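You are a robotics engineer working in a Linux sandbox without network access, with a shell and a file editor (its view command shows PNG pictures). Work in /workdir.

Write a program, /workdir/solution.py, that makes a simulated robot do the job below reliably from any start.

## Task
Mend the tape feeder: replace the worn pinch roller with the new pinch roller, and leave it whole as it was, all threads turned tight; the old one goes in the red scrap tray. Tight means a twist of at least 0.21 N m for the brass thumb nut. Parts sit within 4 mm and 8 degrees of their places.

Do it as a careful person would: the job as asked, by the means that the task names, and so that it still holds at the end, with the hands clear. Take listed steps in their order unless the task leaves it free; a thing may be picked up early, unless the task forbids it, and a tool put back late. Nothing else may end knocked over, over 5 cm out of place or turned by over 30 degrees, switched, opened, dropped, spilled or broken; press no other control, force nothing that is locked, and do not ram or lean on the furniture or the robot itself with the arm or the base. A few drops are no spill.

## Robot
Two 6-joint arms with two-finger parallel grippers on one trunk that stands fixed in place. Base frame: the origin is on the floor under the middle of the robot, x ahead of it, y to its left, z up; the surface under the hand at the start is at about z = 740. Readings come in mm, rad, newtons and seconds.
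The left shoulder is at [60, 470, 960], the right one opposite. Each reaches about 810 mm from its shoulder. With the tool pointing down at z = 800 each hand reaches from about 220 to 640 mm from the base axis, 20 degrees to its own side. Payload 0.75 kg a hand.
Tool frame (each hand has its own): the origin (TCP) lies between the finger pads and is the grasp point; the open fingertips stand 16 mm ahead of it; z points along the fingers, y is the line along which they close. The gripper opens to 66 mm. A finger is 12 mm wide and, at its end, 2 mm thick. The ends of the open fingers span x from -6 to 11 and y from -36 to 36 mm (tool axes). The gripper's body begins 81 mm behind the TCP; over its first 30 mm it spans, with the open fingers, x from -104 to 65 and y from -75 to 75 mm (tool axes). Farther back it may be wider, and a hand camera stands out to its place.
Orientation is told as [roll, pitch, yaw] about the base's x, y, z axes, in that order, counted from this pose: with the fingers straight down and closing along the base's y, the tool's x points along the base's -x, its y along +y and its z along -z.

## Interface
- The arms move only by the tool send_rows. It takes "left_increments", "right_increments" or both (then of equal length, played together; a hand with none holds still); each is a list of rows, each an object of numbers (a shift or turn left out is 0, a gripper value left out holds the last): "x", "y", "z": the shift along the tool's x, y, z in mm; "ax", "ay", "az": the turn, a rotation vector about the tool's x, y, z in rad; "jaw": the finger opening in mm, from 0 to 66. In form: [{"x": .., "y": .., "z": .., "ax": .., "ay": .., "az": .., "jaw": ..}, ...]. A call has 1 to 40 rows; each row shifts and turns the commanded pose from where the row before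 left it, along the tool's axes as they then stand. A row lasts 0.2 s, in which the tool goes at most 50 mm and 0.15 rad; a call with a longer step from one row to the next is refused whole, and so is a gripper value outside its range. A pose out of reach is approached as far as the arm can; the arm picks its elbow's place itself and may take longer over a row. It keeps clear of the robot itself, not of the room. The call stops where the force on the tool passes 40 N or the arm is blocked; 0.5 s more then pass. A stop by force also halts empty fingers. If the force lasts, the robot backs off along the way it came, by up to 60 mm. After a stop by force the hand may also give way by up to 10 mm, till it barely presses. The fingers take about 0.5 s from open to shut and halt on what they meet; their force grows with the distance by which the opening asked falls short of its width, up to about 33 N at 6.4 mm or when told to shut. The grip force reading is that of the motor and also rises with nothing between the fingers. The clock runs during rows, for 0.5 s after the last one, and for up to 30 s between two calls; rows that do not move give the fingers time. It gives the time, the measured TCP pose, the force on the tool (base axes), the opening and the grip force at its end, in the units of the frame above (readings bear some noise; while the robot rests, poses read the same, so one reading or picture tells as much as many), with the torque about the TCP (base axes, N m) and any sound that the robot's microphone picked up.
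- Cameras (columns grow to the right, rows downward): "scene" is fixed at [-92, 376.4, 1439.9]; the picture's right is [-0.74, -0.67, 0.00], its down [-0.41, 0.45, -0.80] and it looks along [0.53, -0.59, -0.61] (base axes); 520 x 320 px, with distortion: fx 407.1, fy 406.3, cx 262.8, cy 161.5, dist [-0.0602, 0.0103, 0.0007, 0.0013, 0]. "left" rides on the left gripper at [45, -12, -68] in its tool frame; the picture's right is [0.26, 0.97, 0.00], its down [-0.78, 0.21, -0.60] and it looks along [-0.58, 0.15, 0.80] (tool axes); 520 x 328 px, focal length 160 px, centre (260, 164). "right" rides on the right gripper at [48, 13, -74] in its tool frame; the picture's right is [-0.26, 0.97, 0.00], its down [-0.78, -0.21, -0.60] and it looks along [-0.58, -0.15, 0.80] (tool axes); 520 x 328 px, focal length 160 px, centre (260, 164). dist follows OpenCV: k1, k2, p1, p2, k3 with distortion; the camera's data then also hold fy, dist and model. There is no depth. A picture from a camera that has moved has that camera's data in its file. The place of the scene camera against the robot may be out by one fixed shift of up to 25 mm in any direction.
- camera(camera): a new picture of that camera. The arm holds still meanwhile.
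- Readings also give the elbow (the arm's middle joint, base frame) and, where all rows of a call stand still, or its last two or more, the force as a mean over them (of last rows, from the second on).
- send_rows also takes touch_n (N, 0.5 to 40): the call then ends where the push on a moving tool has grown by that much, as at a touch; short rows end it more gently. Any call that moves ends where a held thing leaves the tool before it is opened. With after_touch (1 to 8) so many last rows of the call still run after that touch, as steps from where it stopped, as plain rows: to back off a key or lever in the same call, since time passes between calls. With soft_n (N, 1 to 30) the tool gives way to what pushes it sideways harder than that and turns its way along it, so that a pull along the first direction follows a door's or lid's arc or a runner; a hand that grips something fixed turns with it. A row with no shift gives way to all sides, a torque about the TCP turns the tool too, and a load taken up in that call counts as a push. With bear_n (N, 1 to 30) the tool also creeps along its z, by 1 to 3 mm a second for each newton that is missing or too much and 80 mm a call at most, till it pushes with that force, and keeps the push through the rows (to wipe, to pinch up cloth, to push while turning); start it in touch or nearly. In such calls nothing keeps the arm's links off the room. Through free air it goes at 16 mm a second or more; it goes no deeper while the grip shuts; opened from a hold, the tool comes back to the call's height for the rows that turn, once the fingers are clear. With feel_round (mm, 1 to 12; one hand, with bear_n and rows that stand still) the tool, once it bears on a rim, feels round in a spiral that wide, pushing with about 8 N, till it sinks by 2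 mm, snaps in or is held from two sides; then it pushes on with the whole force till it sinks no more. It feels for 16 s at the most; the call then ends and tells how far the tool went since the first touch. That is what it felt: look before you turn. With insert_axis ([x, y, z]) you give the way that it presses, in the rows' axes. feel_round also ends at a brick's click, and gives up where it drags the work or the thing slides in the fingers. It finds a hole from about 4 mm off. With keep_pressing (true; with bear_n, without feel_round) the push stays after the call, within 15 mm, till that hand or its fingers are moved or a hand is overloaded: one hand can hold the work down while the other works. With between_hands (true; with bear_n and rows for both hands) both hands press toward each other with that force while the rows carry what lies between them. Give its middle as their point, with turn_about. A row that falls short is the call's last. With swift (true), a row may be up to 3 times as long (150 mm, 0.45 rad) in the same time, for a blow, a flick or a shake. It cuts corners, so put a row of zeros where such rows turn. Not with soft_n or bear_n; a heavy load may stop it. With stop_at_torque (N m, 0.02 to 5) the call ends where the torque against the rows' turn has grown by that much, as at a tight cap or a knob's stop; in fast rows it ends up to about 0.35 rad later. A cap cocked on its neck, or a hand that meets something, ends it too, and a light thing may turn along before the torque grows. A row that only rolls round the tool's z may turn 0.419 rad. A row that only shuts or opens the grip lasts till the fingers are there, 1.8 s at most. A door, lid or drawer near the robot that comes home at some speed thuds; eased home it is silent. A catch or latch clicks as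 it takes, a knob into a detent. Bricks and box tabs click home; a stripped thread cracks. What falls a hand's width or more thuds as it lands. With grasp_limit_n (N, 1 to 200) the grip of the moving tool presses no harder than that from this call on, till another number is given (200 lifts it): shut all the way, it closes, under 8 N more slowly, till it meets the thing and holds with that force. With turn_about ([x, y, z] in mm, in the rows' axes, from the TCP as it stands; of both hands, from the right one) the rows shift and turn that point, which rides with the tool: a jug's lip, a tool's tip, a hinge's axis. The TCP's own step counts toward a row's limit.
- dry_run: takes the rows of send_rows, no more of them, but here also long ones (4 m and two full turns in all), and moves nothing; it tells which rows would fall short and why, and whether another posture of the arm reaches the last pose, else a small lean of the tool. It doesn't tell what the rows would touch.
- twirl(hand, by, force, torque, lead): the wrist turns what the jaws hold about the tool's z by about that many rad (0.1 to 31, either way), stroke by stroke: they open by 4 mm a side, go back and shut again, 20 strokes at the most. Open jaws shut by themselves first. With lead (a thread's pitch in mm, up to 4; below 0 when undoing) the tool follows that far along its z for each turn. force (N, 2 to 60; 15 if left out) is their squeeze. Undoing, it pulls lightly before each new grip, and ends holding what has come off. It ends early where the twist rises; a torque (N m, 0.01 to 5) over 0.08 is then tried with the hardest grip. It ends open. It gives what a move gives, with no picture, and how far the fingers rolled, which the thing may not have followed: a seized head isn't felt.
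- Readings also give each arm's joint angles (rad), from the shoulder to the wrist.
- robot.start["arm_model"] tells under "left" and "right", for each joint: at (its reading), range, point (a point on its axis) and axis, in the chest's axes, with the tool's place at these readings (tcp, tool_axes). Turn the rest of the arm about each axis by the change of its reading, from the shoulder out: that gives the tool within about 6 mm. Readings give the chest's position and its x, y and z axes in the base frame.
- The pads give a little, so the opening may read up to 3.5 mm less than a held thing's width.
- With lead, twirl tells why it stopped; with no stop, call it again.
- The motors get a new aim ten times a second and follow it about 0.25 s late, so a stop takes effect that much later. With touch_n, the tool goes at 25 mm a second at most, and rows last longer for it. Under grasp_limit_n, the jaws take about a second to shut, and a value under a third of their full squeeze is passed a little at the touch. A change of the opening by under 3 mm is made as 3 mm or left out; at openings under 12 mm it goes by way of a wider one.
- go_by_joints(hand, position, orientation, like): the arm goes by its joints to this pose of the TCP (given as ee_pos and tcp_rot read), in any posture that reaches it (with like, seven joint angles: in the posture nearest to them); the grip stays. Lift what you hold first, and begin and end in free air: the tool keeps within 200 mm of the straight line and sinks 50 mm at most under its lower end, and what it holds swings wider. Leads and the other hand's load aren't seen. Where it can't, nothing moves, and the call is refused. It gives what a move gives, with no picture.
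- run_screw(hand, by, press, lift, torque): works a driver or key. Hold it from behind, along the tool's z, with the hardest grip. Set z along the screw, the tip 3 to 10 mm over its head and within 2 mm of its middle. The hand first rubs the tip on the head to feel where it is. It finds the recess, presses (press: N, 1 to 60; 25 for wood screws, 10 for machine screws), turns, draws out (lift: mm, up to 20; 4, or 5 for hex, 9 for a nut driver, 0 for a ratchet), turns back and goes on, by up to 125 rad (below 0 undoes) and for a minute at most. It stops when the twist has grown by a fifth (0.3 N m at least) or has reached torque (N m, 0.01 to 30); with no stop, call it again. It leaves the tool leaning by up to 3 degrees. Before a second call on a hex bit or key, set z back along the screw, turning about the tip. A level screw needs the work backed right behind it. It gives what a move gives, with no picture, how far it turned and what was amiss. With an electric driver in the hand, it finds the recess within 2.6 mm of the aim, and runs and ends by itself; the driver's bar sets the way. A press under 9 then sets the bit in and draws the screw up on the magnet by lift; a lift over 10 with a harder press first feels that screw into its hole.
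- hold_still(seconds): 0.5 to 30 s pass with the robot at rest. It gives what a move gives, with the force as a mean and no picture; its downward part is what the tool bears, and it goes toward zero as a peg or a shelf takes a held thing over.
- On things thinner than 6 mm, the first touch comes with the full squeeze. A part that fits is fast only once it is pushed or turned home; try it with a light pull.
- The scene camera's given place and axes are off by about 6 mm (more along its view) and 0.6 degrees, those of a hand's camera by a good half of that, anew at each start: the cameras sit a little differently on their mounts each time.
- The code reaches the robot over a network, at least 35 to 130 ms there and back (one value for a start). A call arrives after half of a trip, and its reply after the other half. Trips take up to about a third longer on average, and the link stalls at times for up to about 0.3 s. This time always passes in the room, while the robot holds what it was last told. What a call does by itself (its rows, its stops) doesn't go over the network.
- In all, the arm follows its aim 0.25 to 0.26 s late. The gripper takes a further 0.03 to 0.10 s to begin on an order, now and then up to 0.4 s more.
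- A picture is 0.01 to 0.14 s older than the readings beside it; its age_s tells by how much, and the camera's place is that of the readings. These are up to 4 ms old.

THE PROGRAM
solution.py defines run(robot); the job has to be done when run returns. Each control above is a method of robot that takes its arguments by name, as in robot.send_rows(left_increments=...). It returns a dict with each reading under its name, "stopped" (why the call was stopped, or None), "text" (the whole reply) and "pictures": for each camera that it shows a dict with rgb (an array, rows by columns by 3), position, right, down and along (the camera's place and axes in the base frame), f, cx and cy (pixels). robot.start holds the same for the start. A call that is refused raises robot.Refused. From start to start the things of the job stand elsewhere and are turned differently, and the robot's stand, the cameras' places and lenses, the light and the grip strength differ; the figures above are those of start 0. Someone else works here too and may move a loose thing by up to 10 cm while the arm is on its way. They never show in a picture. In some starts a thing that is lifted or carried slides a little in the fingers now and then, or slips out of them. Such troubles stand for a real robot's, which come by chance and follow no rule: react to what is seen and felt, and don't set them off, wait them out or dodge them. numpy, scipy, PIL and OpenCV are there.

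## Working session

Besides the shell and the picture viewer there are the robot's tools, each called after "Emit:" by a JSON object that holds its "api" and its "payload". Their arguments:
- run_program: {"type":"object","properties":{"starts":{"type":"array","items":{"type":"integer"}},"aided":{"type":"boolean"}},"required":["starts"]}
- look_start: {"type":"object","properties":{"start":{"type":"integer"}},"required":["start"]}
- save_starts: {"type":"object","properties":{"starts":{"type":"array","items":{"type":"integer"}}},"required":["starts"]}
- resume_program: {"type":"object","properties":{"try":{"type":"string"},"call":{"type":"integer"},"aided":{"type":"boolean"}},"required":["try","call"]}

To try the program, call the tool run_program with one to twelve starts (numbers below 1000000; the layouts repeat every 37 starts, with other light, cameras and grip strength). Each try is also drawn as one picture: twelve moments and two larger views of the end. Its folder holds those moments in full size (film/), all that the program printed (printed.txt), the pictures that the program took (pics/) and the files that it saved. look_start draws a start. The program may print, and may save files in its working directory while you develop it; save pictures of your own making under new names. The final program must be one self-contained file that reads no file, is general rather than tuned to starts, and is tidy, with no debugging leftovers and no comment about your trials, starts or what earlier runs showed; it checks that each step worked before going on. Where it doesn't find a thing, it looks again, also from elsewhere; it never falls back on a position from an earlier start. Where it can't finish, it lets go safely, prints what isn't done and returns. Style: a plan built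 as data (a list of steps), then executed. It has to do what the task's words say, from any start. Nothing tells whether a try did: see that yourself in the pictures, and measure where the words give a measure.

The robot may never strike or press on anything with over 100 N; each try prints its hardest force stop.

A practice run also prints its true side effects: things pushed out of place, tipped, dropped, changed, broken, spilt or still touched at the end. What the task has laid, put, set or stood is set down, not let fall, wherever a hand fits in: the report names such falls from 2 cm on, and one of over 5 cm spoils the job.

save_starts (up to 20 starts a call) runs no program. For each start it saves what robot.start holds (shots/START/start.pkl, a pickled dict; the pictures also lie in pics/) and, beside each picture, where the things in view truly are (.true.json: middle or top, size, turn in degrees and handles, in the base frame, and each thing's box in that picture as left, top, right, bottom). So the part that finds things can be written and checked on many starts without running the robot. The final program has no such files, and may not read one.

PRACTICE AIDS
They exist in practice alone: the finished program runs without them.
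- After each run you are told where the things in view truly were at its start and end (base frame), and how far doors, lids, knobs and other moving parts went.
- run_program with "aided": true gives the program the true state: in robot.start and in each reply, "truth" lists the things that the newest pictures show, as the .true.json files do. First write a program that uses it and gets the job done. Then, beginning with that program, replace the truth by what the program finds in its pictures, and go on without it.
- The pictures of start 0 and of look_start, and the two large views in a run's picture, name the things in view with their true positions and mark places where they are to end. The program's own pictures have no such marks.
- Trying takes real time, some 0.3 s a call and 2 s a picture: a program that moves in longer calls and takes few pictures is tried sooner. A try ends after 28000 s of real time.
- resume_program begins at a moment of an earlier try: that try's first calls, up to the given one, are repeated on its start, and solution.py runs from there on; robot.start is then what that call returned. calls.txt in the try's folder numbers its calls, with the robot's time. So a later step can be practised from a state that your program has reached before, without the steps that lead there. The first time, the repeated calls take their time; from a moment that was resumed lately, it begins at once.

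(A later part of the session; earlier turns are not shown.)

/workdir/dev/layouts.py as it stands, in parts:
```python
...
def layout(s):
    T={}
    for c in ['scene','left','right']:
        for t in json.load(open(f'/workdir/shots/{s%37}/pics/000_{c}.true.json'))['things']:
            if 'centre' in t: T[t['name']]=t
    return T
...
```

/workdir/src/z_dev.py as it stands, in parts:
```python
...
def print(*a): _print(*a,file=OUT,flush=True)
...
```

```bash
cd /workdir && cat src/c_vision.py src/d_robot.py
```

```text
# ------------------------------------------------------------------ vision

def sample(image, pixels):
    x, y = pixels[..., 0].astype(np.float32), pixels[..., 1].astype(np.float32)
    return cv2.remap(image, x, y, cv2.INTER_LINEAR, borderMode=cv2.BORDER_REPLICATE)


class View:
    """One picture with its camera's data."""

    def __init__(self, data):
        self.data, self.rgb = data, np.ascontiguousarray(data["rgb"])
        U, _, V = np.linalg.svd(np.c_[data["right"], data["down"], data["along"]])
        self.given = frame(data["position"], U @ V)
        r, g, b = np.moveaxis(np.sqrt(self.rgb.astype(np.float32) / 255) * 100, 2, 0)
        layers = (((r + g + b) / 3, 0.6), (1.5 * (r - g), 0.9), (1.5 * (b - (r + g) / 2), 0.9))
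        self.tones = np.dstack([cv2.GaussianBlur(layer, (0, 0), blur) for layer, blur in layers])
        self.blocked = np.zeros(self.rgb.shape[:2], np.float32)

    def project(self, points):
        d, depth = self.data, np.maximum(points[..., 2], 1e-3)
        x, y = points[..., 0] / depth, points[..., 1] / depth
        if "dist" in d:
            k1, k2, p1, p2, k3 = d["dist"]
            r = np.minimum(x * x + y * y, 1.5)
            g = 1 + k1 * r + k2 * r ** 2 + k3 * r ** 3
            x, y = x * g + 2 * p1 * x * y + p2 * (r + 2 * x * x), y * g + p1 * (r + 2 * y * y) + 2 * p2 * x * y
        return np.stack([d["cx"] - 0.5 + d["f"] * x, d["cy"] - 0.5 + d.get("fy", d["f"]) * y], -1)

    def free(self, points, margin=3):
        """Which points (camera axes) fall in the picture, clear of the fingers."""
        pixels, (height, width) = self.project(points), self.blocked.shape
        ok = (points[:, 2] > 15) & np.all((pixels > margin) & (pixels < (width - 1 - margin, height - 1 - margin)), 1)
        if ok.any():
            ok[ok] = sample(self.blocked, pixels[ok][None])[0] < 0.01
        return ok

    def edge_lines(self, model, T, i):
        """Pixel, direction, normal and foreshortening of the model's edge points i."""
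        pixels = self.project(carry(T, model.points[i]))
        along = self.project(carry(T, model.points[i] + 0.5 * model.tangents[i])) - pixels
        length = norm(along) + 1e-9
        along /= length[:, None]
        return pixels, along, np.c_[-along[:, 1], along[:, 0]], length


def peak_between(values, k):
    """Height of each row's peak k and its offset in samples."""
    a, b, c = [values[np.arange(len(k)), k + d] for d in (-1, 0, 1)]
    return b, 0.5 * np.clip((a - c) / np.minimum(a - 2 * b + c, -1e-6), -1, 1)


def match_edges(view, model, T, reach):
    """Pairs the model's visible edge points with the nearest clear edges of the picture."""
    i = model.visible(inv(T)[:3, 3])
    i = i[view.free(carry(T, model.points[i]))]
    if not len(i):
        return i, np.zeros((0, 2)), np.zeros((0, 2)), np.zeros(0)
    pixels, along, across, length = view.edge_lines(model, T, i)
    steps = np.arange(-reach - 1, reach + 1.01, 0.5)
    grid = pixels[:, None] + steps[None, :, None] * across[:, None]
    profile = sum(sample(view.tones, grid + k * along[:, None]) for k in (-1, 0, 1)) / 3
    rise, steps = norm(profile[:, 2:] - profile[:, :-2]), steps[1:-1]
    peaks = (rise[:, 1:-1] >= rise[:, :-2]) & (rise[:, 1:-1] > rise[:, 2:])
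    score = peaks * np.minimum(rise[:, 1:-1], 8) * np.exp(-0.5 * (steps[1:-1] / (0.6 * reach)) ** 2)
    k = score.argmax(1) + 1
    height, offset = peak_between(rise, k)
    weight = np.clip((height - 1.2) / 4, 0, 1) * (score.max(1) > 0) * np.minimum(1, 3 * length)
    return i, pixels + (steps[k] + 0.5 * offset)[:, None] * across, across, weight


def fit_model(view, model, guess, spread, reaches=(10, 8, 6, 4, 3, 2, 2), match=match_edges):
    """Fits a model's pose in the camera's frame; spread is the covariance of the guess.

    Gives the pose, the share of edges that agree and the information that the picture holds.
    """
    T, prior = guess, np.linalg.inv(spread)
    for reach in reaches:
        i, pixels, across, weight = match(view, model, T, reach)

        def misses(v):
            return np.sum((view.project(carry(T @ from_vector(v), model.points[i])) - pixels) * across, 1)

        J = slopes(misses, np.zeros(6), 1e-4)
        for _ in range(3):
            r = misses(np.zeros(6))
            w = weight / (1 + (4 * r / reach) ** 2) ** 2 / (0.5 * reach) ** 2
            information = J.T @ (J * w[:, None])
            pull = J.T @ (w * r) + prior @ to_vector(inv(guess) @ T)
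            T = T @ from_vector(-np.linalg.solve(information + prior, pull))
    return T, np.sum(weight * (abs(r) < 0.7)) / max(20, len(weight)), information


def finger_outline(view, model, T):
    """Edge points on the outline of the fingers' ends, with their pixels and outward normals."""
    i = model.visible(inv(T)[:3, 3], outline_only=True)
    i = i[model.points[i, 2] > -23]
    pixels, _, across, _ = view.edge_lines(model, T, i)
    middles = view.project(carry(T, [s.corners.mean(0) for s in model.solids]))[model.owner[i]]
    return i, pixels, across * np.sign(np.sum((pixels - middles) * across, 1))[:, None]


def unlike_fingers(view):
    """Low on the dark, colourless fingers and high on what lies behind them."""
    return np.minimum(view.tones[..., 0], 70) + norm(view.tones[..., 1:])


def search_fingers(view, model, T):
    """The shift of the tool's pose that puts the fingers' outline on the strongest steps."""
    i, _, across = finger_outline(view, model, T)
    image = cv2.GaussianBlur(unlike_fingers(view), (0, 0), 0.8)
    shifts = np.mgrid[-10:10.1:1, -10:10.1:1, -18:18.1:1.5].reshape(3, -1).T
    pixels = view.project(carry(T, model.points[i][None, ::2] + shifts[:, None]))
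    steps = sample(image, pixels + 1.5 * across[::2]) - sample(image, pixels - 1.5 * across[::2])
    return T @ shift(*shifts[np.clip(steps, -10, 30).mean(1).argmax()])


def match_fingers(view, model, T, reach):
    i, pixels, across = finger_outline(view, model, T)
    steps = np.arange(-reach - 1, reach + 1.01, 0.5)
    profile = sample(view.tones[..., 0], pixels[:, None] + steps[None, :, None] * across[:, None])
    rise = profile[:, 2:] - profile[:, :-2]
    k = rise[:, 1:-1].argmax(1) + 1
    height, offset = peak_between(rise, k)
    return i, pixels + (steps[k + 1] + 0.5 * offset)[:, None] * across, across, np.clip((height - 5) / 5, 0, 1)


def dark_mask(view):
    rgb = cv2.GaussianBlur(view.rgb, (0, 0), 1).astype(int)
    mask = ((rgb.max(2) < 75) & (np.ptp(rgb, axis=2) < 14)).astype(np.uint8)
    mask[:112] = 0
    return cv2.dilate(cv2.morphologyEx(mask, cv2.MORPH_OPEN, np.ones((3, 3))), np.ones((7, 7))).astype(np.float32)


# ------------------------------------------------------------------- robot

class Trouble(Exception):
    """A step did not do what it should."""


class Calibration:
    """Joint offsets, sag and camera mounts of both arms, and the feeder's place, as one Kalman filter."""

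    BLOCK = {"left": 0, "right": 15}
    ARM_SPREAD = [0.02, 0.025, 0.02, 0.04, 0.03, 0.04, 0.007, 0.007, 0.007, 3, 3, 5, 0.004, 0.004, 0.004]
    FEEDER = slice(30, 33)

    def __init__(self, mounts):
        self.mounts, self.x = mounts, np.zeros(33)
        self.P = np.diag(np.r_[self.ARM_SPREAD, self.ARM_SPREAD, 1, 1, 1] ** 2.0)
        for hand in HANDS:
            q = np.array([0.8, 0.5, 1.4, 0, 1.2, 0])
            self.update(lambda x: self.tool(hand, q, x)[:3, 3] - forward(hand, q)[:3, 3], np.eye(3) / 7 ** 2)

    def arm(self, hand, x=None):
        return (self.x if x is None else x)[self.BLOCK[hand]:self.BLOCK[hand] + 15]

    def offsets(self, hand, q, x=None):
        y = self.arm(hand, x)
        return y[:6] + np.array([0, y[6], y[7], 0, y[8], 0]) * gravity_levers(q)

    def tool(self, hand, q, x=None):
        return forward(hand, q + self.offsets(hand, q, x))

    def mount(self, hand, x=None):
        y, given = self.arm(hand, x), self.mounts[hand]
        return frame(given[:3, 3] + y[9:12], turn(y[12:]) @ given[:3, :3])

    def camera(self, hand, q, x=None):
        return self.tool(hand, q, x) @ self.mount(hand, x)

    def feeder(self, x=None):
        px, py, yaw = (self.x if x is None else x)[self.FEEDER]
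        return frame((px, py, TABLE), rz(yaw))

    def put_feeder(self, place, yaw, spread):
        self.x[self.FEEDER] = *place[:2], yaw
        self.P[self.FEEDER], self.P[:, self.FEEDER] = 0, 0
        self.loosen_feeder(*spread)

    def loosen_feeder(self, mm, rad):
        self.P[self.FEEDER, self.FEEDER] += np.diag([mm, mm, rad]) ** 2

    def predict(self, pose_of):
        """A pose that depends on the state, with its covariance."""
        T = pose_of(self.x)
        J = slopes(lambda x: to_vector(inv(T) @ pose_of(x)), self.x, 1e-5)
        return T, J @ self.P @ J.T

    def update(self, misses, information):
        x, prior = self.x, np.linalg.inv(self.P)
        for _ in range(2):
            J = slopes(misses, x, 1e-5)
            P = np.linalg.inv(prior + J.T @ information @ J)
            x = x - P @ (J.T @ information @ misses(x) + prior @ (x - self.x))
        self.x, self.P = x, (P + P.T) / 2

    def observe(self, pose_of, seen, information, floor):
        noise = np.linalg.inv(information + 1e-6 * np.eye(6)) + np.diag(floor) ** 2
        self.update(lambda x: to_vector(inv(seen) @ pose_of(x)), np.linalg.inv(noise))


class Hand:
    """Moves one arm to true poses, making up for the play that friction leaves in its joints."""

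    PLAY = np.array([[-3, -30, -10, -5, -7, -5], [3, 15, 12, 5, 6, 5]]) / 1000
    LEVER = np.array([500, 500, 350, 200, 200, 40])

    def __init__(self, cell, name):
        self.cell, self.name = cell, name
        self.aim, self.play = self.joints(), self.PLAY.copy()

    def reading(self, key):
        return self.cell.state[f"{self.name}_{key}"]

    def read_pose(self):
        return frame(self.reading("ee_pos"), Rotation.from_euler("xyz", self.reading("tcp_rot")).as_matrix() @ DOWN)

    def joints(self):
        return inverse(self.name, self.read_pose(), self.reading("joint angles")[6])

    def pose(self):
        return self.cell.calibration.tool(self.name, self.joints())

    def joints_for(self, T):
        q = inverse(self.name, T)
        q -= self.cell.calibration.offsets(self.name, q)
        return q

    def path(self, start, end, step, angle):
        """Poses from one set of joint angles to another: the wrist keeps its course about the shoulder."""
        def spread(q):
            w = wrist_of(self.name, forward(self.name, q))
            return np.array([q[0], norm(w[:2]), w[2], q[3], q[1] + q[2] + q[4], q[5]])

        def pose(c):
            wrist = SHOULDER[self.name] + rz(SIDE[self.name] * c[0]) @ (c[1], 0, c[2])
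            q = inverse(self.name, frame(wrist + (0, 0, WRIST)))
            return forward(self.name, [*q[:3], c[3], c[4] - q[1] - q[2], c[5]])

        a, b, n = spread(start), spread(end), 1
        while True:
            poses = [pose(a + (b - a) * k / n) for k in range(n + 1)]
            moves = np.array([to_vector(inv(A) @ B) for A, B in zip(poses, poses[1:])])
            excess = max(norm(moves[:, :3]).max() / step, norm(moves[:, 3:]).max() / angle)
            if excess <= 1:
                return moves
            n = max(n + 1, int(n * excess))

    def send(self, aims, step=35, angle=0.14, jaw=None, **options):
        """Leads the arm's aim through these joint angles."""
        rows = []
        for aim in aims:
            rows += [dict(zip(("x", "y", "z", "ax", "ay", "az"), map(float, v)))
                     for v in self.path(self.aim, aim, step, angle)]
            self.aim = aim
        if jaw is not None:
            rows[0]["jaw"] = float(jaw)
        for k in range(0, len(rows), 40):
            reply = self.rows(rows[k:k + 40], **options)
            if reply["stopped"]:
                return reply
        return reply

    def rows(self, rows, **options):
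        return self.cell.call("send_rows", **{f"{self.name}_increments": rows}, **options)

    def move(self, T, tight=0.3, **options):
        """One stroke to the pose T; joints within tight (mm at the tool) of their goal are left alone."""
        goal, before = self.joints_for(T), self.joints()
        way = np.sign(goal - before) * (abs(goal - before) * self.LEVER > tight)
        play = np.where(way > 0, self.play[1], self.play[0])
        taut, aim = [np.where(way == 0, self.aim, q) for q in (before + 0.8 * play, goal + play)]
        reply = self.send([taut, aim], **options)
        if not reply["stopped"]:
            after = self.joints()
            for j in np.flatnonzero(way * (abs(goal - before) < 0.04)):
                self.play[int(way[j] > 0), j] += np.clip(goal[j] - after[j], -0.008, 0.008) * 0.7
        return reply

    def roll(self, angle, jaw=None, step=0.41, **options):
        count = int(np.ceil(abs(angle) / step))
        self.aim = self.aim + np.r_[np.zeros(5), angle * SIDE[self.name]]
        lead = [] if jaw is None else [{"jaw": float(jaw)}]
        return self.rows(lead + [{"az": float(angle / count)} for _ in range(count)], **options)

    def miss(self, T):
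        now = self.pose()
        return np.r_[now[:3, 3] - T[:3, 3], Rotation.from_matrix(now[:3, :3] @ T[:3, :3].T).as_rotvec()]

    def settle(self, T, flat=0.6, height=1.5, tilt=0.015, tries=8):
        for _ in range(tries):
            miss = self.miss(T)
            if norm(miss[:2]) < flat and abs(miss[2]) < height and norm(miss[3:]) < tilt:
                return True
            self.move(T, step=15, angle=0.05)
        return False

    def jaw(self, opening, **options):
        return self.rows([{"jaw": float(opening)}], **options)

    def look(self):
        view = View(self.cell.call("camera", camera=self.name)["pictures"][self.name])
        read = view.given @ inv(self.cell.calibration.mounts[self.name])
        view.hand, view.joints = self.name, inverse(self.name, read, self.reading("joint angles")[6])
        view.opening, view.blocked = self.reading("opening"), dark_mask(view)
        return view


class Cell:
    """The robot, and what is known of the things on the table."""

    def __init__(self, robot):
        self.robot, self.state = robot, robot.start
        self.hands = {name: Hand(self, name) for name in HANDS}
        self.calibration = Calibration({name: inv(hand.read_pose()) @ View(robot.start["pictures"][name]).given
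                                        for name, hand in self.hands.items()})
        self.fitted = {-1, 1, "bridge", "roller"}
        self.random = np.random.default_rng(0)

    def call(self, control, **arguments):
        reply = getattr(self.robot, control)(**arguments)
        if "left_ee_pos" in reply:
            self.state = reply
        return reply

    def best_fit(self, view, model, guess, spread, tries, enough, **options):
        best = None
        for k in range(tries):
            start = guess @ from_vector(self.random.multivariate_normal(np.zeros(6), spread) * (k > 0))
            found = fit_model(view, model, start, 9 * spread, **options)
            best = found if best is None or found[1] > best[1] else best
            if best[1] > enough:
                break
        return best

    def learn_mount(self, view):
        def tool_seen(x):
            return inv(self.calibration.mount(view.hand, x))

        guess, spread = self.calibration.predict(tool_seen)
        T, share, information = self.best_fit(view, finger_model(view.opening), guess, spread, 6, 0.8,
                                              reaches=(14, 10, 6, 4, 3, 2, 2), match=match_fingers)
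        print("mount", view.hand, round(share, 2), inv(T)[:3, 3].round(1))
        if share > 0.5:
            self.calibration.observe(tool_seen, T, information, [0.2, 0.2, 0.4, 0.002, 0.002, 0.002])
        return share > 0.5

    def learn_feeder(self, view, tries=12, needed=0.5):
        def feeder_seen(x):
            return inv(self.calibration.camera(view.hand, view.joints, x)) @ self.calibration.feeder(x)

        guess, spread = self.calibration.predict(feeder_seen)
        spread += np.diag([0.7, 0.7, 0.7, 0.005, 0.005, 0.005]) ** 2
        reaches = (10, 8, 6, 4, 3, 2, 2) if spread[:3, :3].trace() > 16 else (4, 3, 2, 2)
        T, share, information = self.best_fit(view, feeder_model(self.fitted), guess, spread, tries, 0.64, reaches=reaches)
        v = to_vector(inv(guess) @ T); print("feeder", view.hand, round(share, 2), v[:3].round(1), np.degrees(v[3:]).round(1))
        if share > needed:
            self.calibration.observe(feeder_seen, T, information, [0.2, 0.2, 0.3, 0.003, 0.003, 0.002])
        return share > needed
```

```bash
cd /workdir && cat src/z_dev.py; cat x2.py src/x2.py 2>/dev/null; cat dev/lg.py dev/mont.py
```

```text
# ---- dev
import pickle, time
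RESUME=None; LOG=[]; OUT=open('out.txt','w')
_print=print
def print(*a): _print(*a,file=OUT,flush=True)
np.set_printoptions(suppress=True,linewidth=200,precision=2)
class Proxy:
    def __init__(s,robot):
        s.robot=robot; s.start=robot.start; s.Refused=robot.Refused; s.npic=0; s.old=[]
        if RESUME: s.old=pickle.load(open('/workdir/runs/%s/log.pkl'%RESUME[0],'rb'))[:RESUME[1]+1]; s.start=s.old[0][2]
        LOG.append(('start',{},s.start,None))
    def __getattr__(s,name):
        def f(**k):
            if len(LOG)<len(s.old):
                assert s.old[len(LOG)][0]==name,(len(LOG),name); r=s.old[len(LOG)][2]
                if repr(s.old[len(LOG)][1])!=repr(k): print('  REPLAY DIFFERS',len(LOG))
            else:
                if len(LOG)==len(s.old): print('======== LIVE')
                r=getattr(s.robot,name)(**k)
            c=getattr(s,'cell',None) if 'cell' in s.__dict__ else None
            LOG.append((name,k,r,None if c is None else dict(x=c.calibration.x.copy(),P=c.calibration.P.copy(),aim={h:c.hands[h].aim.copy() for h in HANDS},fitted=set(c.fitted))))
            if name=='camera': print('  [pic %d call %d %s]'%(s.npic,len(LOG)-1,k['camera'])); s.npic+=1
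            else:
                t=[l for l in r['text'].split('\n') if l and not l.startswith(('t:','left_','right_','chest','left joints','right joints'))]
                if r.get('stopped') or name!='send_rows' or [l for l in t if 'stops so far' not in l]: print('  [call %d %s]'%(len(LOG)-1,name),r.get('stopped'),t)
            return r
        return f
def show(tag,h,T=None):
    m=h.miss(T) if T is not None else np.zeros(6); F=inv(h.cell.calibration.feeder())@h.pose()
    print(tag,'t',h.cell.state['t'],'inF',F[:3,3].round(1),'miss',m[:3].round(1),np.degrees(m[3:]).round(1),'lag',((h.aim-h.joints())*1000).round().astype(int),'q6 %.2f'%h.joints()[5],'F',h.reading('wrist_force'),h.reading('ft_torque'),'jaw',h.reading('opening'),h.reading('grasp_force'))
def truth(cell,name): return [t for t in cell.robot.start['truth'] if t['name']==name and 'centre' in t]
def tool_at(h,place,yaw=0,lean=0):
    a=bearing(np.array(place)-SHOULDER[h.name]); return frame(place,rz(a)@ry(-lean)@rz(yaw)@DOWN)
def run(robot):
    p=Proxy(robot); cell=Cell(p); p.cell=cell
    try: experiment(cell)
    except Exception:
        import traceback; print(traceback.format_exc()); _print(traceback.format_exc()[-600:])
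    finally: pickle.dump(LOG,open('log.pkl','wb'))
def prepare(cell,names):
    f=truth(cell,'tape feeder frame')[0]; cal=cell.calibration; cal.put_feeder(f['centre'],np.radians(f['yaw']),(2,.02))
    for h in cell.hands.values(): h.move(tool_at(h,[300,-400*SIDE[h.name],1030]))
    for n in names:
        h=cell.hands[n]; c=cal.feeder()[:3,3]; d=(c-SHOULDER[n])[:2]; D=norm(d); d/=D
        for back,z,lean,yaw in ((90,960,-.1,0),(20,915,0,0),(20,915,0,1.4),(20,915,0,-1.4),(60,900,.4,0)):
            h.move(tool_at(h,np.r_[SHOULDER[n][:2]+d*min(D-back,560),z],yaw,lean)); v=h.look(); cell.learn_mount(v); cell.learn_feeder(v)
        print('cal',cal.arm(n),cal.x[30:])
def parts(cell,keys=('nut','frame')):
    print('   ',[(t['name'][-9:],(carry(inv(truthF(cell)),t['centre'])).round(1).tolist(),t['yaw'],t['tilt']) for t in LOG[-1][2].get('truth',[]) if 'centre' in t and any(k in t['name'] for k in keys)])
def truthF(cell):
    f=truth(cell,'tape feeder frame')[0]; return frame([*f['centre'][:2],TABLE],rz(np.radians(f['yaw'])))
def tnow(name): return [t for t in LOG[-1][2]['truth'] if t['name']==name and 'centre' in t]
def aligned(h,place,heading):
    a=bearing(np.array(place)-SHOULDER[h.name]); return tool_at(h,place,wrap(heading-a,np.pi))
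def up(T,z): return shift(z=z)@T
def at(T,z): return shift(z=z-T[2,3])@T
def unscrew(cell,h,s):
    cal=cell.calibration; sg=SIDE[h.name]
    def over(z,roll): return tool_at(h,carry(cal.feeder(),(70*s,0,z)),-roll)
    h.move(over(160,0),jaw=44); cell.learn_feeder(h.look())
    h.move(over(135,2.8)); cell.learn_feeder(h.look())
    for k in range(7):
        T=over(115.5+k*.9,2.8); ok=h.settle(T,flat=.8,height=1.2); show('ready %s'%ok,h,T)
        h.roll(-5.6,jaw=0)
        if k<6: h.roll(5.6,jaw=40)
    show('off',h); h.look(); parts(cell); cell.fitted.discard(s)
    T=h.pose(); h.move(up(T,10),step=5); show('lift',h,up(T,10)); h.look(); parts(cell)
    h.move(up(T,45)); h.look(); parts(cell)
    return h.pose()
def park(cell,h,T,jaw,keys):
    h.move(at(T,910)); h.move(up(T,12)); show('above',h,up(T,12)); h.move(up(T,3),step=5); show('near',h,up(T,3)); h.look(); parts(cell,keys)
    h.move(up(T,-4),step=3); show('down',h,T); h.look(); parts(cell,keys)
    h.jaw(jaw); show('open',h,T); h.look(); parts(cell,keys); h.play=h.PLAY.copy()
    h.move(up(T,30),step=8); h.look(); parts(cell,keys); h.move(at(T,910)); h.look(); parts(cell,keys)
def views(cell,h,c,z=915):
    n=h.name; d=(c-SHOULDER[n])[:2]; D=norm(d); d/=D
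    for back,dz,lean,yaw in ((10,-20,0,0),(10,-20,0,1.5),(10,-20,0,-1.5),(50,-25,.5,0)):
        h.move(tool_at(h,np.r_[SHOULDER[n][:2]+d*min(D-back,560),z+dz],yaw,lean)); h.look()
def experiment(cell):
    c=truth(cell,'tape feeder frame')[0]['centre']; n='right' if c[1]<0 else 'left'
    prepare(cell,[n]); h=cell.hands[n]; cal=cell.calibration; sg=SIDE[n]
    for s,spot in ((1,(240,-300*sg)),(-1,(300,-330*sg))):
        unscrew(cell,h,s); park(cell,h,tool_at(h,(*spot,740+6+12.2)),50,('nut',))
    views(cell,h,cal.feeder()[:3,3])
    F=cal.feeder(); T=aligned(h,carry(F,(0,0,101)),cal.x[32])
    h.move(up(T,60),jaw=50); cell.learn_feeder(h.look()); h.settle(T); h.jaw(0); show('bridge',h,T); h.look()
    for z in (8,16,26,60): h.move(up(T,z),step=5); show('lift',h,up(T,z)); h.look(); parts(cell,('bridge','frame'))
    cell.fitted.discard('bridge')
    B=aligned(h,(220,-170*sg,740+101-75),np.pi/2); park(cell,h,B,60,('bridge',))
    views(cell,h,B[:3,3],860); h.move(at(B,915))
    views(cell,h,cal.feeder()[:3,3])
    T=aligned(h,carry(F,(0,0,74)),cal.x[32])
    h.move(up(T,70),jaw=54); cell.learn_feeder(h.look()); h.settle(T); h.jaw(0); show('roller',h,T); h.look()
    for z in (10,25,70): h.move(up(T,z),step=5); show('lift',h,up(T,z)); h.look(); parts(cell,('worn','frame'))
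    cell.fitted.discard('roller')
    B=aligned(h,(330,-420*sg,740+18+8),np.pi/2); park(cell,h,B,60,('worn',))
    views(cell,h,B[:3,3],860); parts(cell,('worn',)); h.move(at(B,915))
    views(cell,h,cal.feeder()[:3,3])
    T=aligned(h,carry(F,(70*(1 if norm(carry(F,(70,0,0))-SHOULDER[n])<norm(carry(F,(-70,0,0))-SHOULDER[n]) else -1),0,85)),cal.x[32])
    h.move(up(T,70),jaw=40); h.move(T,step=10); h.settle(T); h.jaw(0); show('post',h,T)
    for d in (10,20,35): h.move(shift(-d*.5,-d*sg*.85)@T,step=5); show('drag',h,T); h.look(); parts(cell,('frame',))
    h.jaw(50); h.move(at(h.pose(),915))
import sys,glob,pickle,numpy as np,cv2
np.set_printoptions(suppress=True,linewidth=200,precision=2)
exec(''.join(open(f).read() for f in sorted(glob.glob('/workdir/src/[a-h]_*.py'))))
sys.path.insert(0,'/workdir/dev'); from mont import montage
def load(run): return pickle.load(open(glob.glob(f'/workdir/runs/{run}/log.pkl' if '_' in run else f'/workdir/runs/{run}_*/log.pkl')[0],'rb'))
class Stub:
    def __init__(s,L): s.start=L[0][2]
def shot(L,k,after=True):
    """cell and view at picture k"""
    idx=[i for i,e in enumerate(L) if e[0]=='camera'][k]; cell=Cell(Stub(L))
    cell.state=[e[2] for e in L[:idx] if 'left_ee_pos' in e[2]][-1]
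    st=L[min(idx+1,len(L)-1) if after else idx][3]; cell.calibration.x=st['x'].copy(); cell.fitted=set(st['fitted'])
    if 'P' in st: cell.calibration.P=st['P'].copy()
    cell.robot.camera=lambda camera:L[idx][2]; n=L[idx][1]['camera']
    v=cell.hands[n].look() if n!='scene' else View(L[idx][2]['pictures'][n]); v.truth=L[idx][2].get('truth'); v.call=idx
    return cell,v
def canvas(v,k=3,gamma=.7): return cv2.resize((255*(v.rgb/255.)**gamma).astype(np.uint8),None,fx=k,fy=k,interpolation=cv2.INTER_CUBIC)
def over(im,v,model,T,col=(255,0,255),outline=False):
    k=im.shape[1]/v.rgb.shape[1]; i=model.visible(inv(T)[:3,3],outline)
    for u in v.project(carry(T,model.points[i])):
        if abs(u).max()<2000: cv2.circle(im,tuple(np.round(((u+.5)*k-.5)*8).astype(int)),7,col,-1,cv2.LINE_AA,3)
    return im
def crop(im,x0,x1,y0,y1):
    k=im.shape[1]/520; return im[int(y0*k):int(y1*k),int(x0*k):int(x1*k)]
import sys,pickle,cv2,numpy as np
def montage(ims,cols=3,out='/workdir/v/a.png',scale=1):
    ims=[cv2.resize(i,None,fx=scale,fy=scale,interpolation=cv2.INTER_CUBIC) if scale!=1 else i for i in ims]
    H=max(i.shape[0] for i in ims);W=max(i.shape[1] for i in ims)
    ims=[np.pad(i,((0,H-i.shape[0]),(0,W-i.shape[1]),(0,0))) for i in ims]
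    while len(ims)%cols: ims.append(np.zeros_like(ims[0]))
    cv2.imwrite(out,np.vstack([np.hstack(ims[i:i+cols]) for i in range(0,len(ims),cols)])[:,:,::-1])
def pics(run):
    import glob
    L=pickle.load(open(glob.glob(f'/workdir/runs/{run}/log.pkl' if '_' in run else f'/workdir/runs/{run}_*/log.pkl')[0],'rb')); out=[]; last=None
    for e in L:
        r=e[2]
        if 'left_ee_pos' in r: last=r
        if e[0]=='camera':
            for c,p in r['pictures'].items(): out.append((c,p,last,r.get('truth')))
    return out
if __name__=='__main__':
    P=pics(sys.argv[1]); idx=eval(sys.argv[2]) if len(sys.argv)>2 else range(len(P))
    ims=[]
    for i in idx:
        im=P[i][1]['rgb'].copy(); cv2.putText(im,str(i),(3,14),0,0.5,(255,255,0),1); ims.append(im)
    montage(ims,cols=int(sys.argv[3]) if len(sys.argv)>3 else 3,scale=float(sys.argv[4]) if len(sys.argv)>4 else 1); print(len(P))
```

```bash
cd /workdir/src && cat mk a_geom.py b_shapes.py; cat ../dev/layouts.py ../dev/t7.py; cat ../shots/0/pics/*.true.json | head -150
```

```text
#!/bin/bash
cd /workdir/src; cat [a-h]_*.py z_dev.py $1 > ../solution.py; python3 -c "import ast;ast.parse(open('/workdir/solution.py').read())"
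"""Mends the tape feeder: swaps its pinch roller and closes it up again.

Lengths are in mm and angles in rad. Poses are 4 x 4 matrices.
"""
import cv2
import numpy as np
from scipy.spatial.transform import Rotation

TABLE = 740.0
HANDS = ("left", "right")


# ---------------------------------------------------------------- geometry

def turn(vector):
    return Rotation.from_rotvec(vector).as_matrix()


def rx(a):
    c, s = np.cos(a), np.sin(a)
    return np.array([[1.0, 0, 0], [0, c, -s], [0, s, c]])


def ry(a):
    c, s = np.cos(a), np.sin(a)
    return np.array([[c, 0, s], [0, 1.0, 0], [-s, 0, c]])


def rz(a):
    c, s = np.cos(a), np.sin(a)
    return np.array([[c, -s, 0], [s, c, 0], [0, 0, 1.0]])


def frame(place=(0, 0, 0), axes=np.eye(3)):
    T = np.eye(4)
    T[:3, :3], T[:3, 3] = axes, place
    return T


def shift(x=0, y=0, z=0):
    return frame((x, y, z))


def inv(T):
    return frame(-T[:3, :3].T @ T[:3, 3], T[:3, :3].T)


def carry(T, points):
    return np.asarray(points) @ T[:3, :3].T + T[:3, 3]


def from_vector(v):
    return frame(v[:3], turn(v[3:]))


def to_vector(T):
    return np.r_[T[:3, 3], Rotation.from_matrix(T[:3, :3]).as_rotvec()]


def wrap(a, period=2 * np.pi):
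    return (a + period / 2) % period - period / 2


def bearing(v):
    return np.arctan2(v[1], v[0])


def norm(v):
    return np.linalg.norm(v, axis=-1)


def slopes(f, x, steps):
    """Jacobian of f at x by forward differences."""
    f0 = f(x)
    return np.stack([(f(x + d) - f0) / d.sum() for d in np.eye(len(x)) * steps], -1)


# -------------------------------------------------------------- kinematics

DOWN = np.diag([-1.0, 1, -1])
SIDE = {"left": -1, "right": 1}
SHOULDER = {h: np.array([60.0, -470.0 * s, 960.0]) for h, s in SIDE.items()}
UPPER_ARM = np.array([60.0, 0, 300.0])
FOREARM, WRIST = 300.0, 199.8


def forward(hand, q):
    s = SIDE[hand]
    swing = rz(s * q[0])
    forearm = swing @ ry(q[1] + q[2])
    axes = forearm @ rz(s * q[3]) @ ry(q[4]) @ rz(s * q[5])
    place = SHOULDER[hand] + swing @ ry(q[1]) @ UPPER_ARM + forearm[:, 2] * FOREARM + axes[:, 2] * WRIST
    return frame(place, axes)


def wrist_of(hand, T):
    return T[:3, 3] - T[:3, 2] * WRIST - SHOULDER[hand]


def inverse(hand, T, roll=0.0):
    """Joint angles for a tool pose, the last one taken nearest to roll."""
    s, w = SIDE[hand], wrist_of(hand, T)
    upper, crank = norm(UPPER_ARM), np.arctan2(UPPER_ARM[0], UPPER_ARM[2])
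    bend = np.arccos(np.clip((w @ w - upper ** 2 - FOREARM ** 2) / (2 * upper * FOREARM), -1, 1))
    lift = np.arctan2(norm(w[:2]), w[2]) - np.arctan2(FOREARM * np.sin(bend), upper + FOREARM * np.cos(bend))
    M = (rz(bearing(w)) @ ry(lift + bend)).T @ T[:3, :3]
    last = s * np.arctan2(M[2, 1], -M[2, 0])
    return np.array([s * bearing(w), lift - crank, bend + crank, s * bearing(M[:, 2]),
                     np.arccos(np.clip(M[2, 2], -1, 1)), roll + wrap(last - roll)])


def gravity_levers(q):
    """Rough share of the arm's weight that each joint bears."""
    elbow = UPPER_ARM[0] * np.cos(q[1]) + UPPER_ARM[2] * np.sin(q[1])
    wrist, tool = FOREARM * np.sin(q[1] + q[2]), 100 * np.sin(q[1] + q[2] + q[4])
    return np.array([0, 1.6 * elbow + 1.2 * wrist + 0.8 * tool, 1.2 * wrist + 0.8 * tool, 0, 0.8 * tool, 0]) / 600


# ------------------------------------------------------------------ shapes

class Solid:
    """Convex body spanned between two rings of corners."""

    def __init__(self, A, B, paint, smooth=False):
        A, B = np.array(A, float), np.array(B, float)
        n, middle = len(A), (A.mean(0) + B.mean(0)) / 2

        def outward(N, P):
            return N / norm(N)[:, None] * np.sign(np.sum(N * (P - middle), 1))[:, None]

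        sides = outward(np.cross(np.roll(A, -1, 0) - A, B - A), A)
        U, V = [np.tile(outward(np.cross(X[1] - X[0], X[2] - X[1])[None], X[:1]), (n, 1)) for X in (A, B)]
        self.normals = np.vstack([sides, U[:1], V[:1]])
        self.offsets = np.sum(self.normals * np.vstack([A, A[:1], B[:1]]), 1)
        self.starts, self.ends = np.vstack([A, B, A]), np.vstack([np.roll(A, -1, 0), np.roll(B, -1, 0), B])
        self.face1, self.face2 = np.vstack([sides] * 3), np.vstack([U, V, np.roll(sides, 1, 0)])
        self.smooth = np.r_[np.zeros(2 * n, bool), np.full(n, smooth)]
        self.corners, self.paint = np.vstack([A, B]), paint


def prism(outline, axis, span, paint, smooth=False):
    rings = [np.roll(np.c_[np.array(outline, float), np.full(len(outline), float(w))], axis + 1, 1) for w in span]
    return Solid(*rings, paint, smooth)


def box(x, y, z, paint):
    return prism([(x[0], y[0]), (x[1], y[0]), (x[1], y[1]), (x[0], y[1])], 2, z, paint)


def rod(middle, radius, axis, span, paint, n=24):
    a, r = np.arange(n) * 2 * np.pi / n, radius / (1 - (np.pi / n) ** 2 / 3)
    return prism(np.c_[middle[0] + r * np.cos(a), middle[1] + r * np.sin(a)], axis, span, paint, True)


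class Model:
    """Solids with points sampled along their edges."""

    def __init__(self, solids, gap=3.0, counts=None):
        def joined(key):
            return np.concatenate([getattr(s, key) for s in solids])

        a, b = joined("starts"), joined("ends")
        length = norm(b - a)
        self.counts = counts = np.maximum(1, np.round(length / gap)).astype(int) if counts is None else counts
        edge = np.repeat(np.arange(len(a)), counts)
        part = np.concatenate([(np.arange(k) + 0.5) / k for k in counts])
        self.solids = solids
        self.points = a[edge] + (b - a)[edge] * part[:, None]
        self.tangents = ((b - a) / length[:, None])[edge]
        self.face1, self.face2, self.smooth = joined("face1")[edge], joined("face2")[edge], joined("smooth")[edge]
        self.owner = np.repeat(np.arange(len(solids)), [len(s.starts) for s in solids])[edge]

    def hides(self, points, eye, owner=None):
        rays = (eye - points) / norm(eye - points)[:, None]
        hidden = np.zeros(len(points), bool)
        for i, solid in enumerate(self.solids):
            rate = rays @ solid.normals.T
            t = (solid.offsets - points @ solid.normals.T) / np.where(abs(rate) < 1e-9, 1e-9, rate)
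            enter, leave = np.where(rate < 0, t, -1e9).max(1), np.where(rate >= 0, t, 1e9).min(1)
            hit = leave > np.maximum(enter, 0) + 0.3
            hidden |= hit if owner is None else hit & (owner != i)
        return hidden

    def visible(self, eye, outline_only=False):
        front1, front2 = [np.sum((eye - self.points) * n, 1) > 0 for n in (self.face1, self.face2)]
        i = np.flatnonzero(np.where(self.smooth | outline_only, front1 != front2, front1 | front2))
        return i[~self.hides(self.points[i], eye, self.owner[i])]


# The feeder's own frame lies on the table under its middle, with x along the bridge.
POST_X = 70.0
ROLLER_Z, ROLLER_RADIUS = 66.0, 18.0
BRIDGE_Z, NUT_Z, STUD_TOP = 92.0, 103.0, 108.0


def feeder_model(fitted):
    solids = [box((-86.9, 86.9), (-57.1, 57.1), (0, 11.7), "blue"), rod((0, 32), 16, 0, (-35, 35), "steel")]
    for s in (-1, 1):
        for t in (-1, 1):
            cheek = [(t * 8, 11.7), (t * 33.8, 11.7), (t * 33.8, 49), (t * 22, 81.6), (t * 8, 81.6)]
            solids.append(prism(cheek, 0, (s * 38.1, s * 51.7), "blue"))
        solids.append(box((-38, 38), (s * 21, s * 54.8), (44, 46), "white"))
        solids.append(rod((s * POST_X, 0), 7.8, 2, (11.7, 87.2), "steel"))
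        if s in fitted:
            solids.append(rod((s * POST_X, 0), 13.7, 2, (97, 109), "brass"))
    if "roller" in fitted:
        solids.append(rod((0, ROLLER_Z), ROLLER_RADIUS, 0, (-35, 35), "rubber"))
    if "bridge" in fitted:
        solids.append(box((-85, 85), (-14, 14), (87.2, 97), "white"))
    return Model(solids)


def finger_model(opening, length=40):
    def ring(s, back):
        x = (-1.45 - 0.358 * back, 8.26 + 0.203 * back)
        y = (s * (opening / 2 + 0.08 + 0.099 * back), s * (opening / 2 + 1.88 + 0.437 * back))
        return [(x[i], y[j], 16 - back) for i, j in ((0, 0), (1, 0), (1, 1), (0, 1))]

    return Model([Solid(ring(s, 0), ring(s, length), "black") for s in (-1, 1)], gap=1.0)


import json,numpy as np
def layout(s):
    T={}
    for c in ['scene','left','right']:
        for t in json.load(open(f'/workdir/shots/{s%37}/pics/000_{c}.true.json'))['things']:
            if 'centre' in t: T[t['name']]=t
    return T
if __name__=='__main__':
  for s in range(37):
    T=layout(s)
    f=T['tape feeder frame'];c=np.array(f['centre'][:2]);a=np.radians(f['yaw']);u=np.array([np.cos(a),np.sin(a)])
    D=lambda p:'%3d/%3d'%(np.hypot(p[0]-60,p[1]-470),np.hypot(p[0]-60,p[1]+470))
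    m=lambda p:min(np.hypot(p[0]-60,p[1]-470),np.hypot(p[0]-60,p[1]+470))
    print(s,'nutA',D(c-70*u),'mid',D(c),'nutB',D(c+70*u),'new',D(T['new pinch roller']['centre']),'tray',D(T['red scrap tray']['centre']) if 'red scrap tray' in T else '-', ' worst nut %d mid %d new %d'%(max(m(c-70*u),m(c+70*u)),m(c),m(T['new pinch roller']['centre'])))
from layouts import *
import cv2
ims=[]
for s in range(37):
    T=layout(s); f=T['tape feeder frame'];c=np.array(f['centre'][:2]);a=np.radians(f['yaw']);u=np.array([np.cos(a),np.sin(a)])
    L=T.get('leaflet',dict(centre=[2000,0,0],yaw=-90,size=[1,1])); b=np.radians(L['yaw']); v=np.array([np.cos(b),np.sin(b)]); n=np.array([-v[1],v[0]]); n*=np.sign(n[0])
    def d(p):
        q=np.array(p[:2])-L['centre'][:2]; return '%4d(%4d)'%(-q@n-L['size'][1]/2,abs(q@v)-210)
    print(s,L['centre'],L['yaw'],L['size'],'nut',d(c+70*u),d(c-70*u),'new',d(T['new pinch roller']['centre']),'tray',d(T['red scrap tray']['centre']) if 'red scrap tray' in T else '')
    im=np.full((300,400,3),255,np.uint8); P=lambda p:(int(190-p[1]*.28),int(280-p[0]*.28))
    for h in (470,-470): cv2.circle(im,P((60,h)),int(595*.28),(200,200,200),1)
    for k,t in T.items():
        col={'tape feeder frame':(200,100,0),'new pinch roller':(0,140,255),'red scrap tray':(0,0,220),'roller rest':(60,120,150),'leaflet':(90,90,90)}.get(k,(0,160,0))
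        if k in('drive roller','worn pinch roller','pressure bridge','brass thumb nut'): continue
        R=cv2.boxPoints(((t['centre'][0],t['centre'][1]),(t['size'][0],t['size'][1]),t['yaw'])); cv2.polylines(im,[np.array([P(p) for p in R])],True,col,2)
    cv2.putText(im,str(s),(44,60),0,.7,(0,0,0),2); ims.append(im[40:,40:350,::-1])
from mont import montage; montage(ims,cols=6)
{"time_s": 0.0, "things": [{"name": "tape feeder frame", "centre": [369.0, -23.0, 794.0], "size": [175.0, 115.0, 108.0], "yaw": -175.0, "tilt": 0, "foot_top_z": [740.0, 848.0], "box": [148, 10, 218, 123]}, {"name": "drive roller", "centre": [369.0, -23.0, 772.0], "size": [110.0, 32.0, 32.0], "yaw": -175.0, "tilt": 0, "foot_top_z": [756.0, 788.0], "box": [177, 39, 194, 95]}, {"name": "new pinch roller", "centre": [561.0, 120.0, 758.0], "size": [110.0, 36.0, 36.0], "yaw": 80.0, "tilt": 0, "foot_top_z": [740.0, 776.0], "box": [219, 149, 256, 169]}, {"name": "pressure bridge", "centre": [369.0, -23.0, 826.0], "size": [170.0, 28.0, 22.0], "yaw": -175.0, "tilt": 0, "foot_top_z": [815.0, 837.0], "box": [150, 11, 186, 122]}, {"name": "brass thumb nut", "centre": [438.0, -16.0, 843.0], "size": [28.0, 28.0, 12.0], "yaw": -175.0, "tilt": 0, "foot_top_z": [837.0, 849.0], "box": [166, 112, 183, 124]}, {"name": "brass thumb nut", "centre": [299.0, -30.0, 843.0], "size": [28.0, 28.0, 12.0], "yaw": -175.0, "tilt": 0, "foot_top_z": [837.0, 849.0], "box": [147, 13, 173, 40]}, {"name": "worn pinch roller", "centre": [369.0, -23.0, 806.0], "size": [110.0, 36.0, 36.0], "yaw": -175.0, "tilt": 0, "foot_top_z": [788.0, 824.0], "box": [177, 41, 190, 100]}, {"name": "red scrap tray", "top": [378.0, -266.0, 744.0], "size": [148.0, 98.0], "yaw": -1.0}, {"name": "roller rest", "centre": [475.0, 150.0, 755.0], "size": [125.0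, 55.0, 30.0], "yaw": -90.0, "tilt": 0, "foot_top_z": [740.0, 770.0], "box": [231, 119, 280, 149]}, {"name": "red scrap tray", "centre": [378.0, -266.0, 760.0], "size": [180.0, 130.0, 40.0], "yaw": -1.0, "tilt": 0, "foot_top_z": [740.0, 780.0], "box": [0, 0, 106, 100]}, {"name": "leaflet", "centre": [620.0, -196.0, 873.0], "size": [420.0, 193.0, 265.0], "yaw": -92.0, "tilt": 0, "foot_top_z": [740.0, 1005.0], "box": [0, 91, 204, 263]}]}{"time_s": 0.0, "things": [{"name": "tape feeder frame", "centre": [369.0, -23.0, 794.0], "size": [175.0, 115.0, 108.0], "yaw": -175.0, "tilt": 0, "foot_top_z": [740.0, 848.0], "box": [318, 18, 390, 120]}, {"name": "drive roller", "centre": [369.0, -23.0, 772.0], "size": [110.0, 32.0, 32.0], "yaw": -175.0, "tilt": 0, "foot_top_z": [756.0, 788.0], "box": [346, 51, 358, 101]}, {"name": "new pinch roller", "centre": [561.0, 120.0, 758.0], "size": [110.0, 36.0, 36.0], "yaw": 80.0, "tilt": 0, "foot_top_z": [740.0, 776.0]}, {"name": "pressure bridge", "centre": [369.0, -23.0, 826.0], "size": [170.0, 28.0, 22.0], "yaw": -175.0, "tilt": 0, "foot_top_z": [815.0, 837.0], "box": [357, 27, 380, 121]}, {"name": "brass thumb nut", "centre": [438.0, -16.0, 843.0], "size": [28.0, 28.0, 12.0], "yaw": -175.0, "tilt": 0, "foot_top_z": [837.0, 849.0], "box": [365, 116, 382, 123]}, {"name": "brass thumb nut", "centre": [299.0, -30.0, 843.0], "size": [28.0, 28.0, 12.0], "yaw": -175.0, "tilt": 0, "foot_top_z": [837.0, 849.0], "box": [361, 31, 385, 54]}, {"name": "worn pinch roller", "centre": [369.0, -23.0, 806.0], "size": [110.0, 36.0, 36.0], "yaw": -175.0, "tilt": 0, "foot_top_z": [788.0, 824.0], "box": [351, 54, 360, 106]}, {"name": "red scrap tray", "top": [378.0, -266.0, 744.0], "size": [148.0, 98.0], "yaw": -1.0}, {"name": "roller rest", "centre": [475.0, 150.0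, 755.0], "size": [125.0, 55.0, 30.0], "yaw": -90.0, "tilt": 0, "foot_top_z": [740.0, 770.0], "box": [394, 84, 468, 122]}, {"name": "red scrap tray", "centre": [378.0, -266.0, 760.0], "size": [180.0, 130.0, 40.0], "yaw": -1.0, "tilt": 0, "foot_top_z": [740.0, 780.0], "box": [208, 67, 283, 153]}, {"name": "leaflet", "centre": [620.0, -196.0, 873.0], "size": [420.0, 193.0, 265.0], "yaw": -92.0, "tilt": 0, "foot_top_z": [740.0, 1005.0], "box": [223, 146, 381, 272]}]}{"time_s": 0.0, "things": [{"name": "tape feeder frame", "centre": [369.0, -23.0, 794.0], "size": [175.0, 115.0, 108.0], "yaw": -175.0, "tilt": 0, "foot_top_z": [740.0, 848.0], "box": [182, 198, 273, 281]}, {"name": "drive roller", "centre": [369.0, -23.0, 772.0], "size": [110.0, 32.0, 32.0], "yaw": -175.0, "tilt": 0, "foot_top_z": [756.0, 788.0], "box": [210, 228, 248, 251]}, {"name": "new pinch roller", "centre": [561.0, 120.0, 758.0], "size": [110.0, 36.0, 36.0], "yaw": 80.0, "tilt": 0, "foot_top_z": [740.0, 776.0], "box": [100, 220, 148, 249]}, {"name": "pressure bridge", "centre": [369.0, -23.0, 826.0], "size": [170.0, 28.0, 22.0], "yaw": -175.0, "tilt": 0, "foot_top_z": [815.0, 837.0], "box": [191, 201, 260, 241]}, {"name": "brass thumb nut", "centre": [438.0, -16.0, 843.0], "size": [28.0, 28.0, 12.0], "yaw": -175.0, "tilt": 0, "foot_top_z": [837.0, 849.0], "box": [194, 195, 206, 208]}, {"name": "brass thumb nut", "centre": [299.0, -30.0, 843.0], "size": [28.0, 28.0, 12.0], "yaw": -175.0, "tilt": 0, "foot_top_z": [837.0, 849.0], "box": [243, 221, 257, 236]}, {"name": "worn pinch roller", "centre": [369.0, -23.0, 806.0], "size": [110.0, 36.0, 36.0], "yaw": -175.0, "tilt": 0, "foot_top_z": [788.0, 824.0], "box": [208, 218, 247, 241]}, {"name": "red scrap tray", "top": [378.0, -266.0, 744.0], "size": [148.0,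 98.0], "yaw": -1.0}, {"name": "roller rest", "centre": [475.0, 150.0, 755.0], "size": [125.0, 55.0, 30.0], "yaw": -90.0, "tilt": 0, "foot_top_z": [740.0, 770.0], "box": [104, 240, 167, 293]}, {"name": "red scrap tray", "centre": [378.0, -266.0, 760.0], "size": [180.0, 130.0, 40.0], "yaw": -1.0, "tilt": 0, "foot_top_z": [740.0, 780.0], "box": [249, 155, 335, 215]}, {"name": "leaflet", "centre": [620.0, -196.0, 873.0], "size": [420.0, 193.0, 265.0], "yaw": -92.0, "tilt": 0, "foot_top_z": [740.0, 1005.0], "box": [125, 52, 284, 221]}]}
```

View /workdir/start0/pics/000_scene.png

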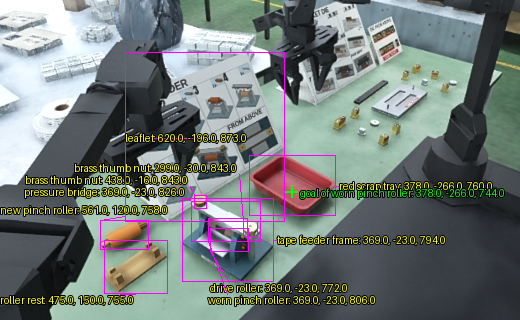

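```bash
cd /workdir/dev && python3 layouts.py && python3 t7.py >/dev/null && cp ../v/a.png ../v/layouts.png && python3 - <<'E'
from layouts import *
import collections
c=collections.Counter()
for s in range(37):
    for k,t in layout(s).items(): c[k]+=1
print(c)
E
python3 mont.py 009_start11 "[0,1,4,7,9,10,12,25,30,31,34,40,44,45,47]" 3
```

```text
0 nutA 616/590 mid 581/543 nutB 553/501 new 611/774 tray 801/377  worst nut 590 mid 543 new 611
1 nutA 626/541 mid 696/519 nutB 766/507 new 636/801 tray 932/417  worst nut 541 mid 519 new 636
2 nutA 484/660 mid 539/600 nutB 597/543 new 358/819 tray 826/519  worst nut 543 mid 539 new 358
3 nutA 564/602 mid 619/544 nutB 676/489 new 420/673 tray 887/431  worst nut 564 mid 544 new 420
4 nutA 491/738 mid 543/684 nutB 598/632 new 758/666 tray 825/524  worst nut 598 mid 543 new 666
5 nutA 424/738 mid 479/681 nutB 537/627 new 488/964 tray 826/519  worst nut 537 mid 479 new 488
6 nutA 342/767 mid 408/722 nutB 475/681 new 535/789 tray 745/574  worst nut 475 mid 408 new 535
7 nutA 600/575 mid 665/534 nutB 731/499 new 401/634 tray 932/417  worst nut 575 mid 534 new 401
8 nutA 497/663 mid 567/644 nutB 637/632 new 296/853 tray 757/504  worst nut 632 mid 567 new 296
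9 nutA 548/600 mid 615/558 nutB 681/522 new 419/679 tray 843/451  worst nut 548 mid 558 new 419
10 nutA 675/629 mid 677/560 nutB 685/490 new 472/658 tray 980/514  worst nut 629 mid 560 new 472
11 nutA 637/477 mid 699/422 nutB 762/373 new 397/709 tray 932/417  worst nut 477 mid 422 new 397
12 nutA 491/675 mid 477/616 nutB 473/561 new 674/644 tray 680/438  worst nut 491 mid 477 new 644
13 nutA 504/762 mid 551/706 nutB 602/653 new 434/625 tray 745/574  worst nut 602 mid 551 new 434
14 nutA 611/571 mid 653/505 nutB 699/441 new 566/845 tray 827/399  worst nut 571 mid 505 new 566
15 nutA 513/614 mid 566/551 nutB 622/489 new 459/666 tray 887/431  worst nut 513 mid 551 new 459
16 nutA 493/601 mid 555/543 nutB 618/487 new 546/850 tray 843/451  worst nut 493 mid 543 new 546
17 nutA 383/704 mid 446/649 nutB 511/596 new 577/697 tray 685/520  worst nut 511 mid 446 new 577
18 nutA 511/615 mid 562/550 nutB 616/487 new 669/633 tray 887/431  worst nut 511 mid 550 new 633
19 nutA 243/791 mid 303/727 nutB 366/665 new 287/889 tray 616/757  worst nut 366 mid 303 new 287
20 nutA 659/595 mid 694/530 nutB 735/467 new 457/679 tray 999/457  worst nut 595 mid 530 new 457
21 nutA 429/610 mid 499/577 nutB 568/551 new 653/635 tray 730/439  worst nut 551 mid 499 new 635
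22 nutA 439/661 mid 488/594 nutB 542/528 new 635/717 tray 745/464  worst nut 528 mid 488 new 635
23 nutA 638/477 mid 693/415 nutB 750/356 new 619/747 tray 932/417  worst nut 477 mid 415 new 619
24 nutA 543/824 mid 520/757 nutB 506/691 new 341/941 tray -  worst nut 543 mid 520 new 341
25 nutA 467/624 mid 536/603 nutB 605/591 new 337/760 tray 843/451  worst nut 591 mid 536 new 337
26 nutA 615/534 mid 668/474 nutB 724/416 new 606/632 tray 932/417  worst nut 534 mid 474 new 606
27 nutA 492/544 mid 537/563 nutB 588/590 new 375/720 tray 757/504  worst nut 588 mid 537 new 375
28 nutA 571/585 mid 603/516 nutB 641/446 new 697/692 tray 849/362  worst nut 571 mid 516 new 692
29 nutA 412/675 mid 479/628 nutB 547/586 new 361/878 tray 826/519  worst nut 547 mid 479 new 361
30 nutA 592/641 mid 565/585 nutB 546/532 new 415/671 tray 843/451  worst nut 592 mid 565 new 415
31 nutA 631/486 mid 701/466 nutB 771/457 new 632/690 tray 932/417  worst nut 486 mid 466 new 632
32 nutA 468/879 mid 507/824 nutB 551/772 new 304/883 tray 668/639  worst nut 551 mid 507 new 304
33 nutA 592/555 mid 662/545 nutB 731/544 new 460/714 tray 980/514  worst nut 555 mid 545 new 460
34 nutA 716/442 mid 751/373 nutB 790/305 new 469/727 tray 1023/405  worst nut 442 mid 373 new 469
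35 nutA 636/470 mid 691/492 nutB 748/523 new 533/935 tray 911/479  worst nut 523 mid 492 new 533
36 nutA 599/510 mid 652/535 nutB 709/568 new 403/781 tray 932/417  worst nut 568 mid 535 new 403
Counter({'tape feeder frame': 37, 'drive roller': 37, 'new pinch roller': 37, 'pressure bridge': 37, 'brass thumb nut': 37, 'worn pinch roller': 37, 'roller rest': 37, 'red scrap tray': 36, 'leaflet': 27, 'square sign block': 10, 'aluminium spacer': 9, 'cotton word block': 7, 'size letter block': 4, 'wash tub block': 2, 'thumb nut': 2})
69
```

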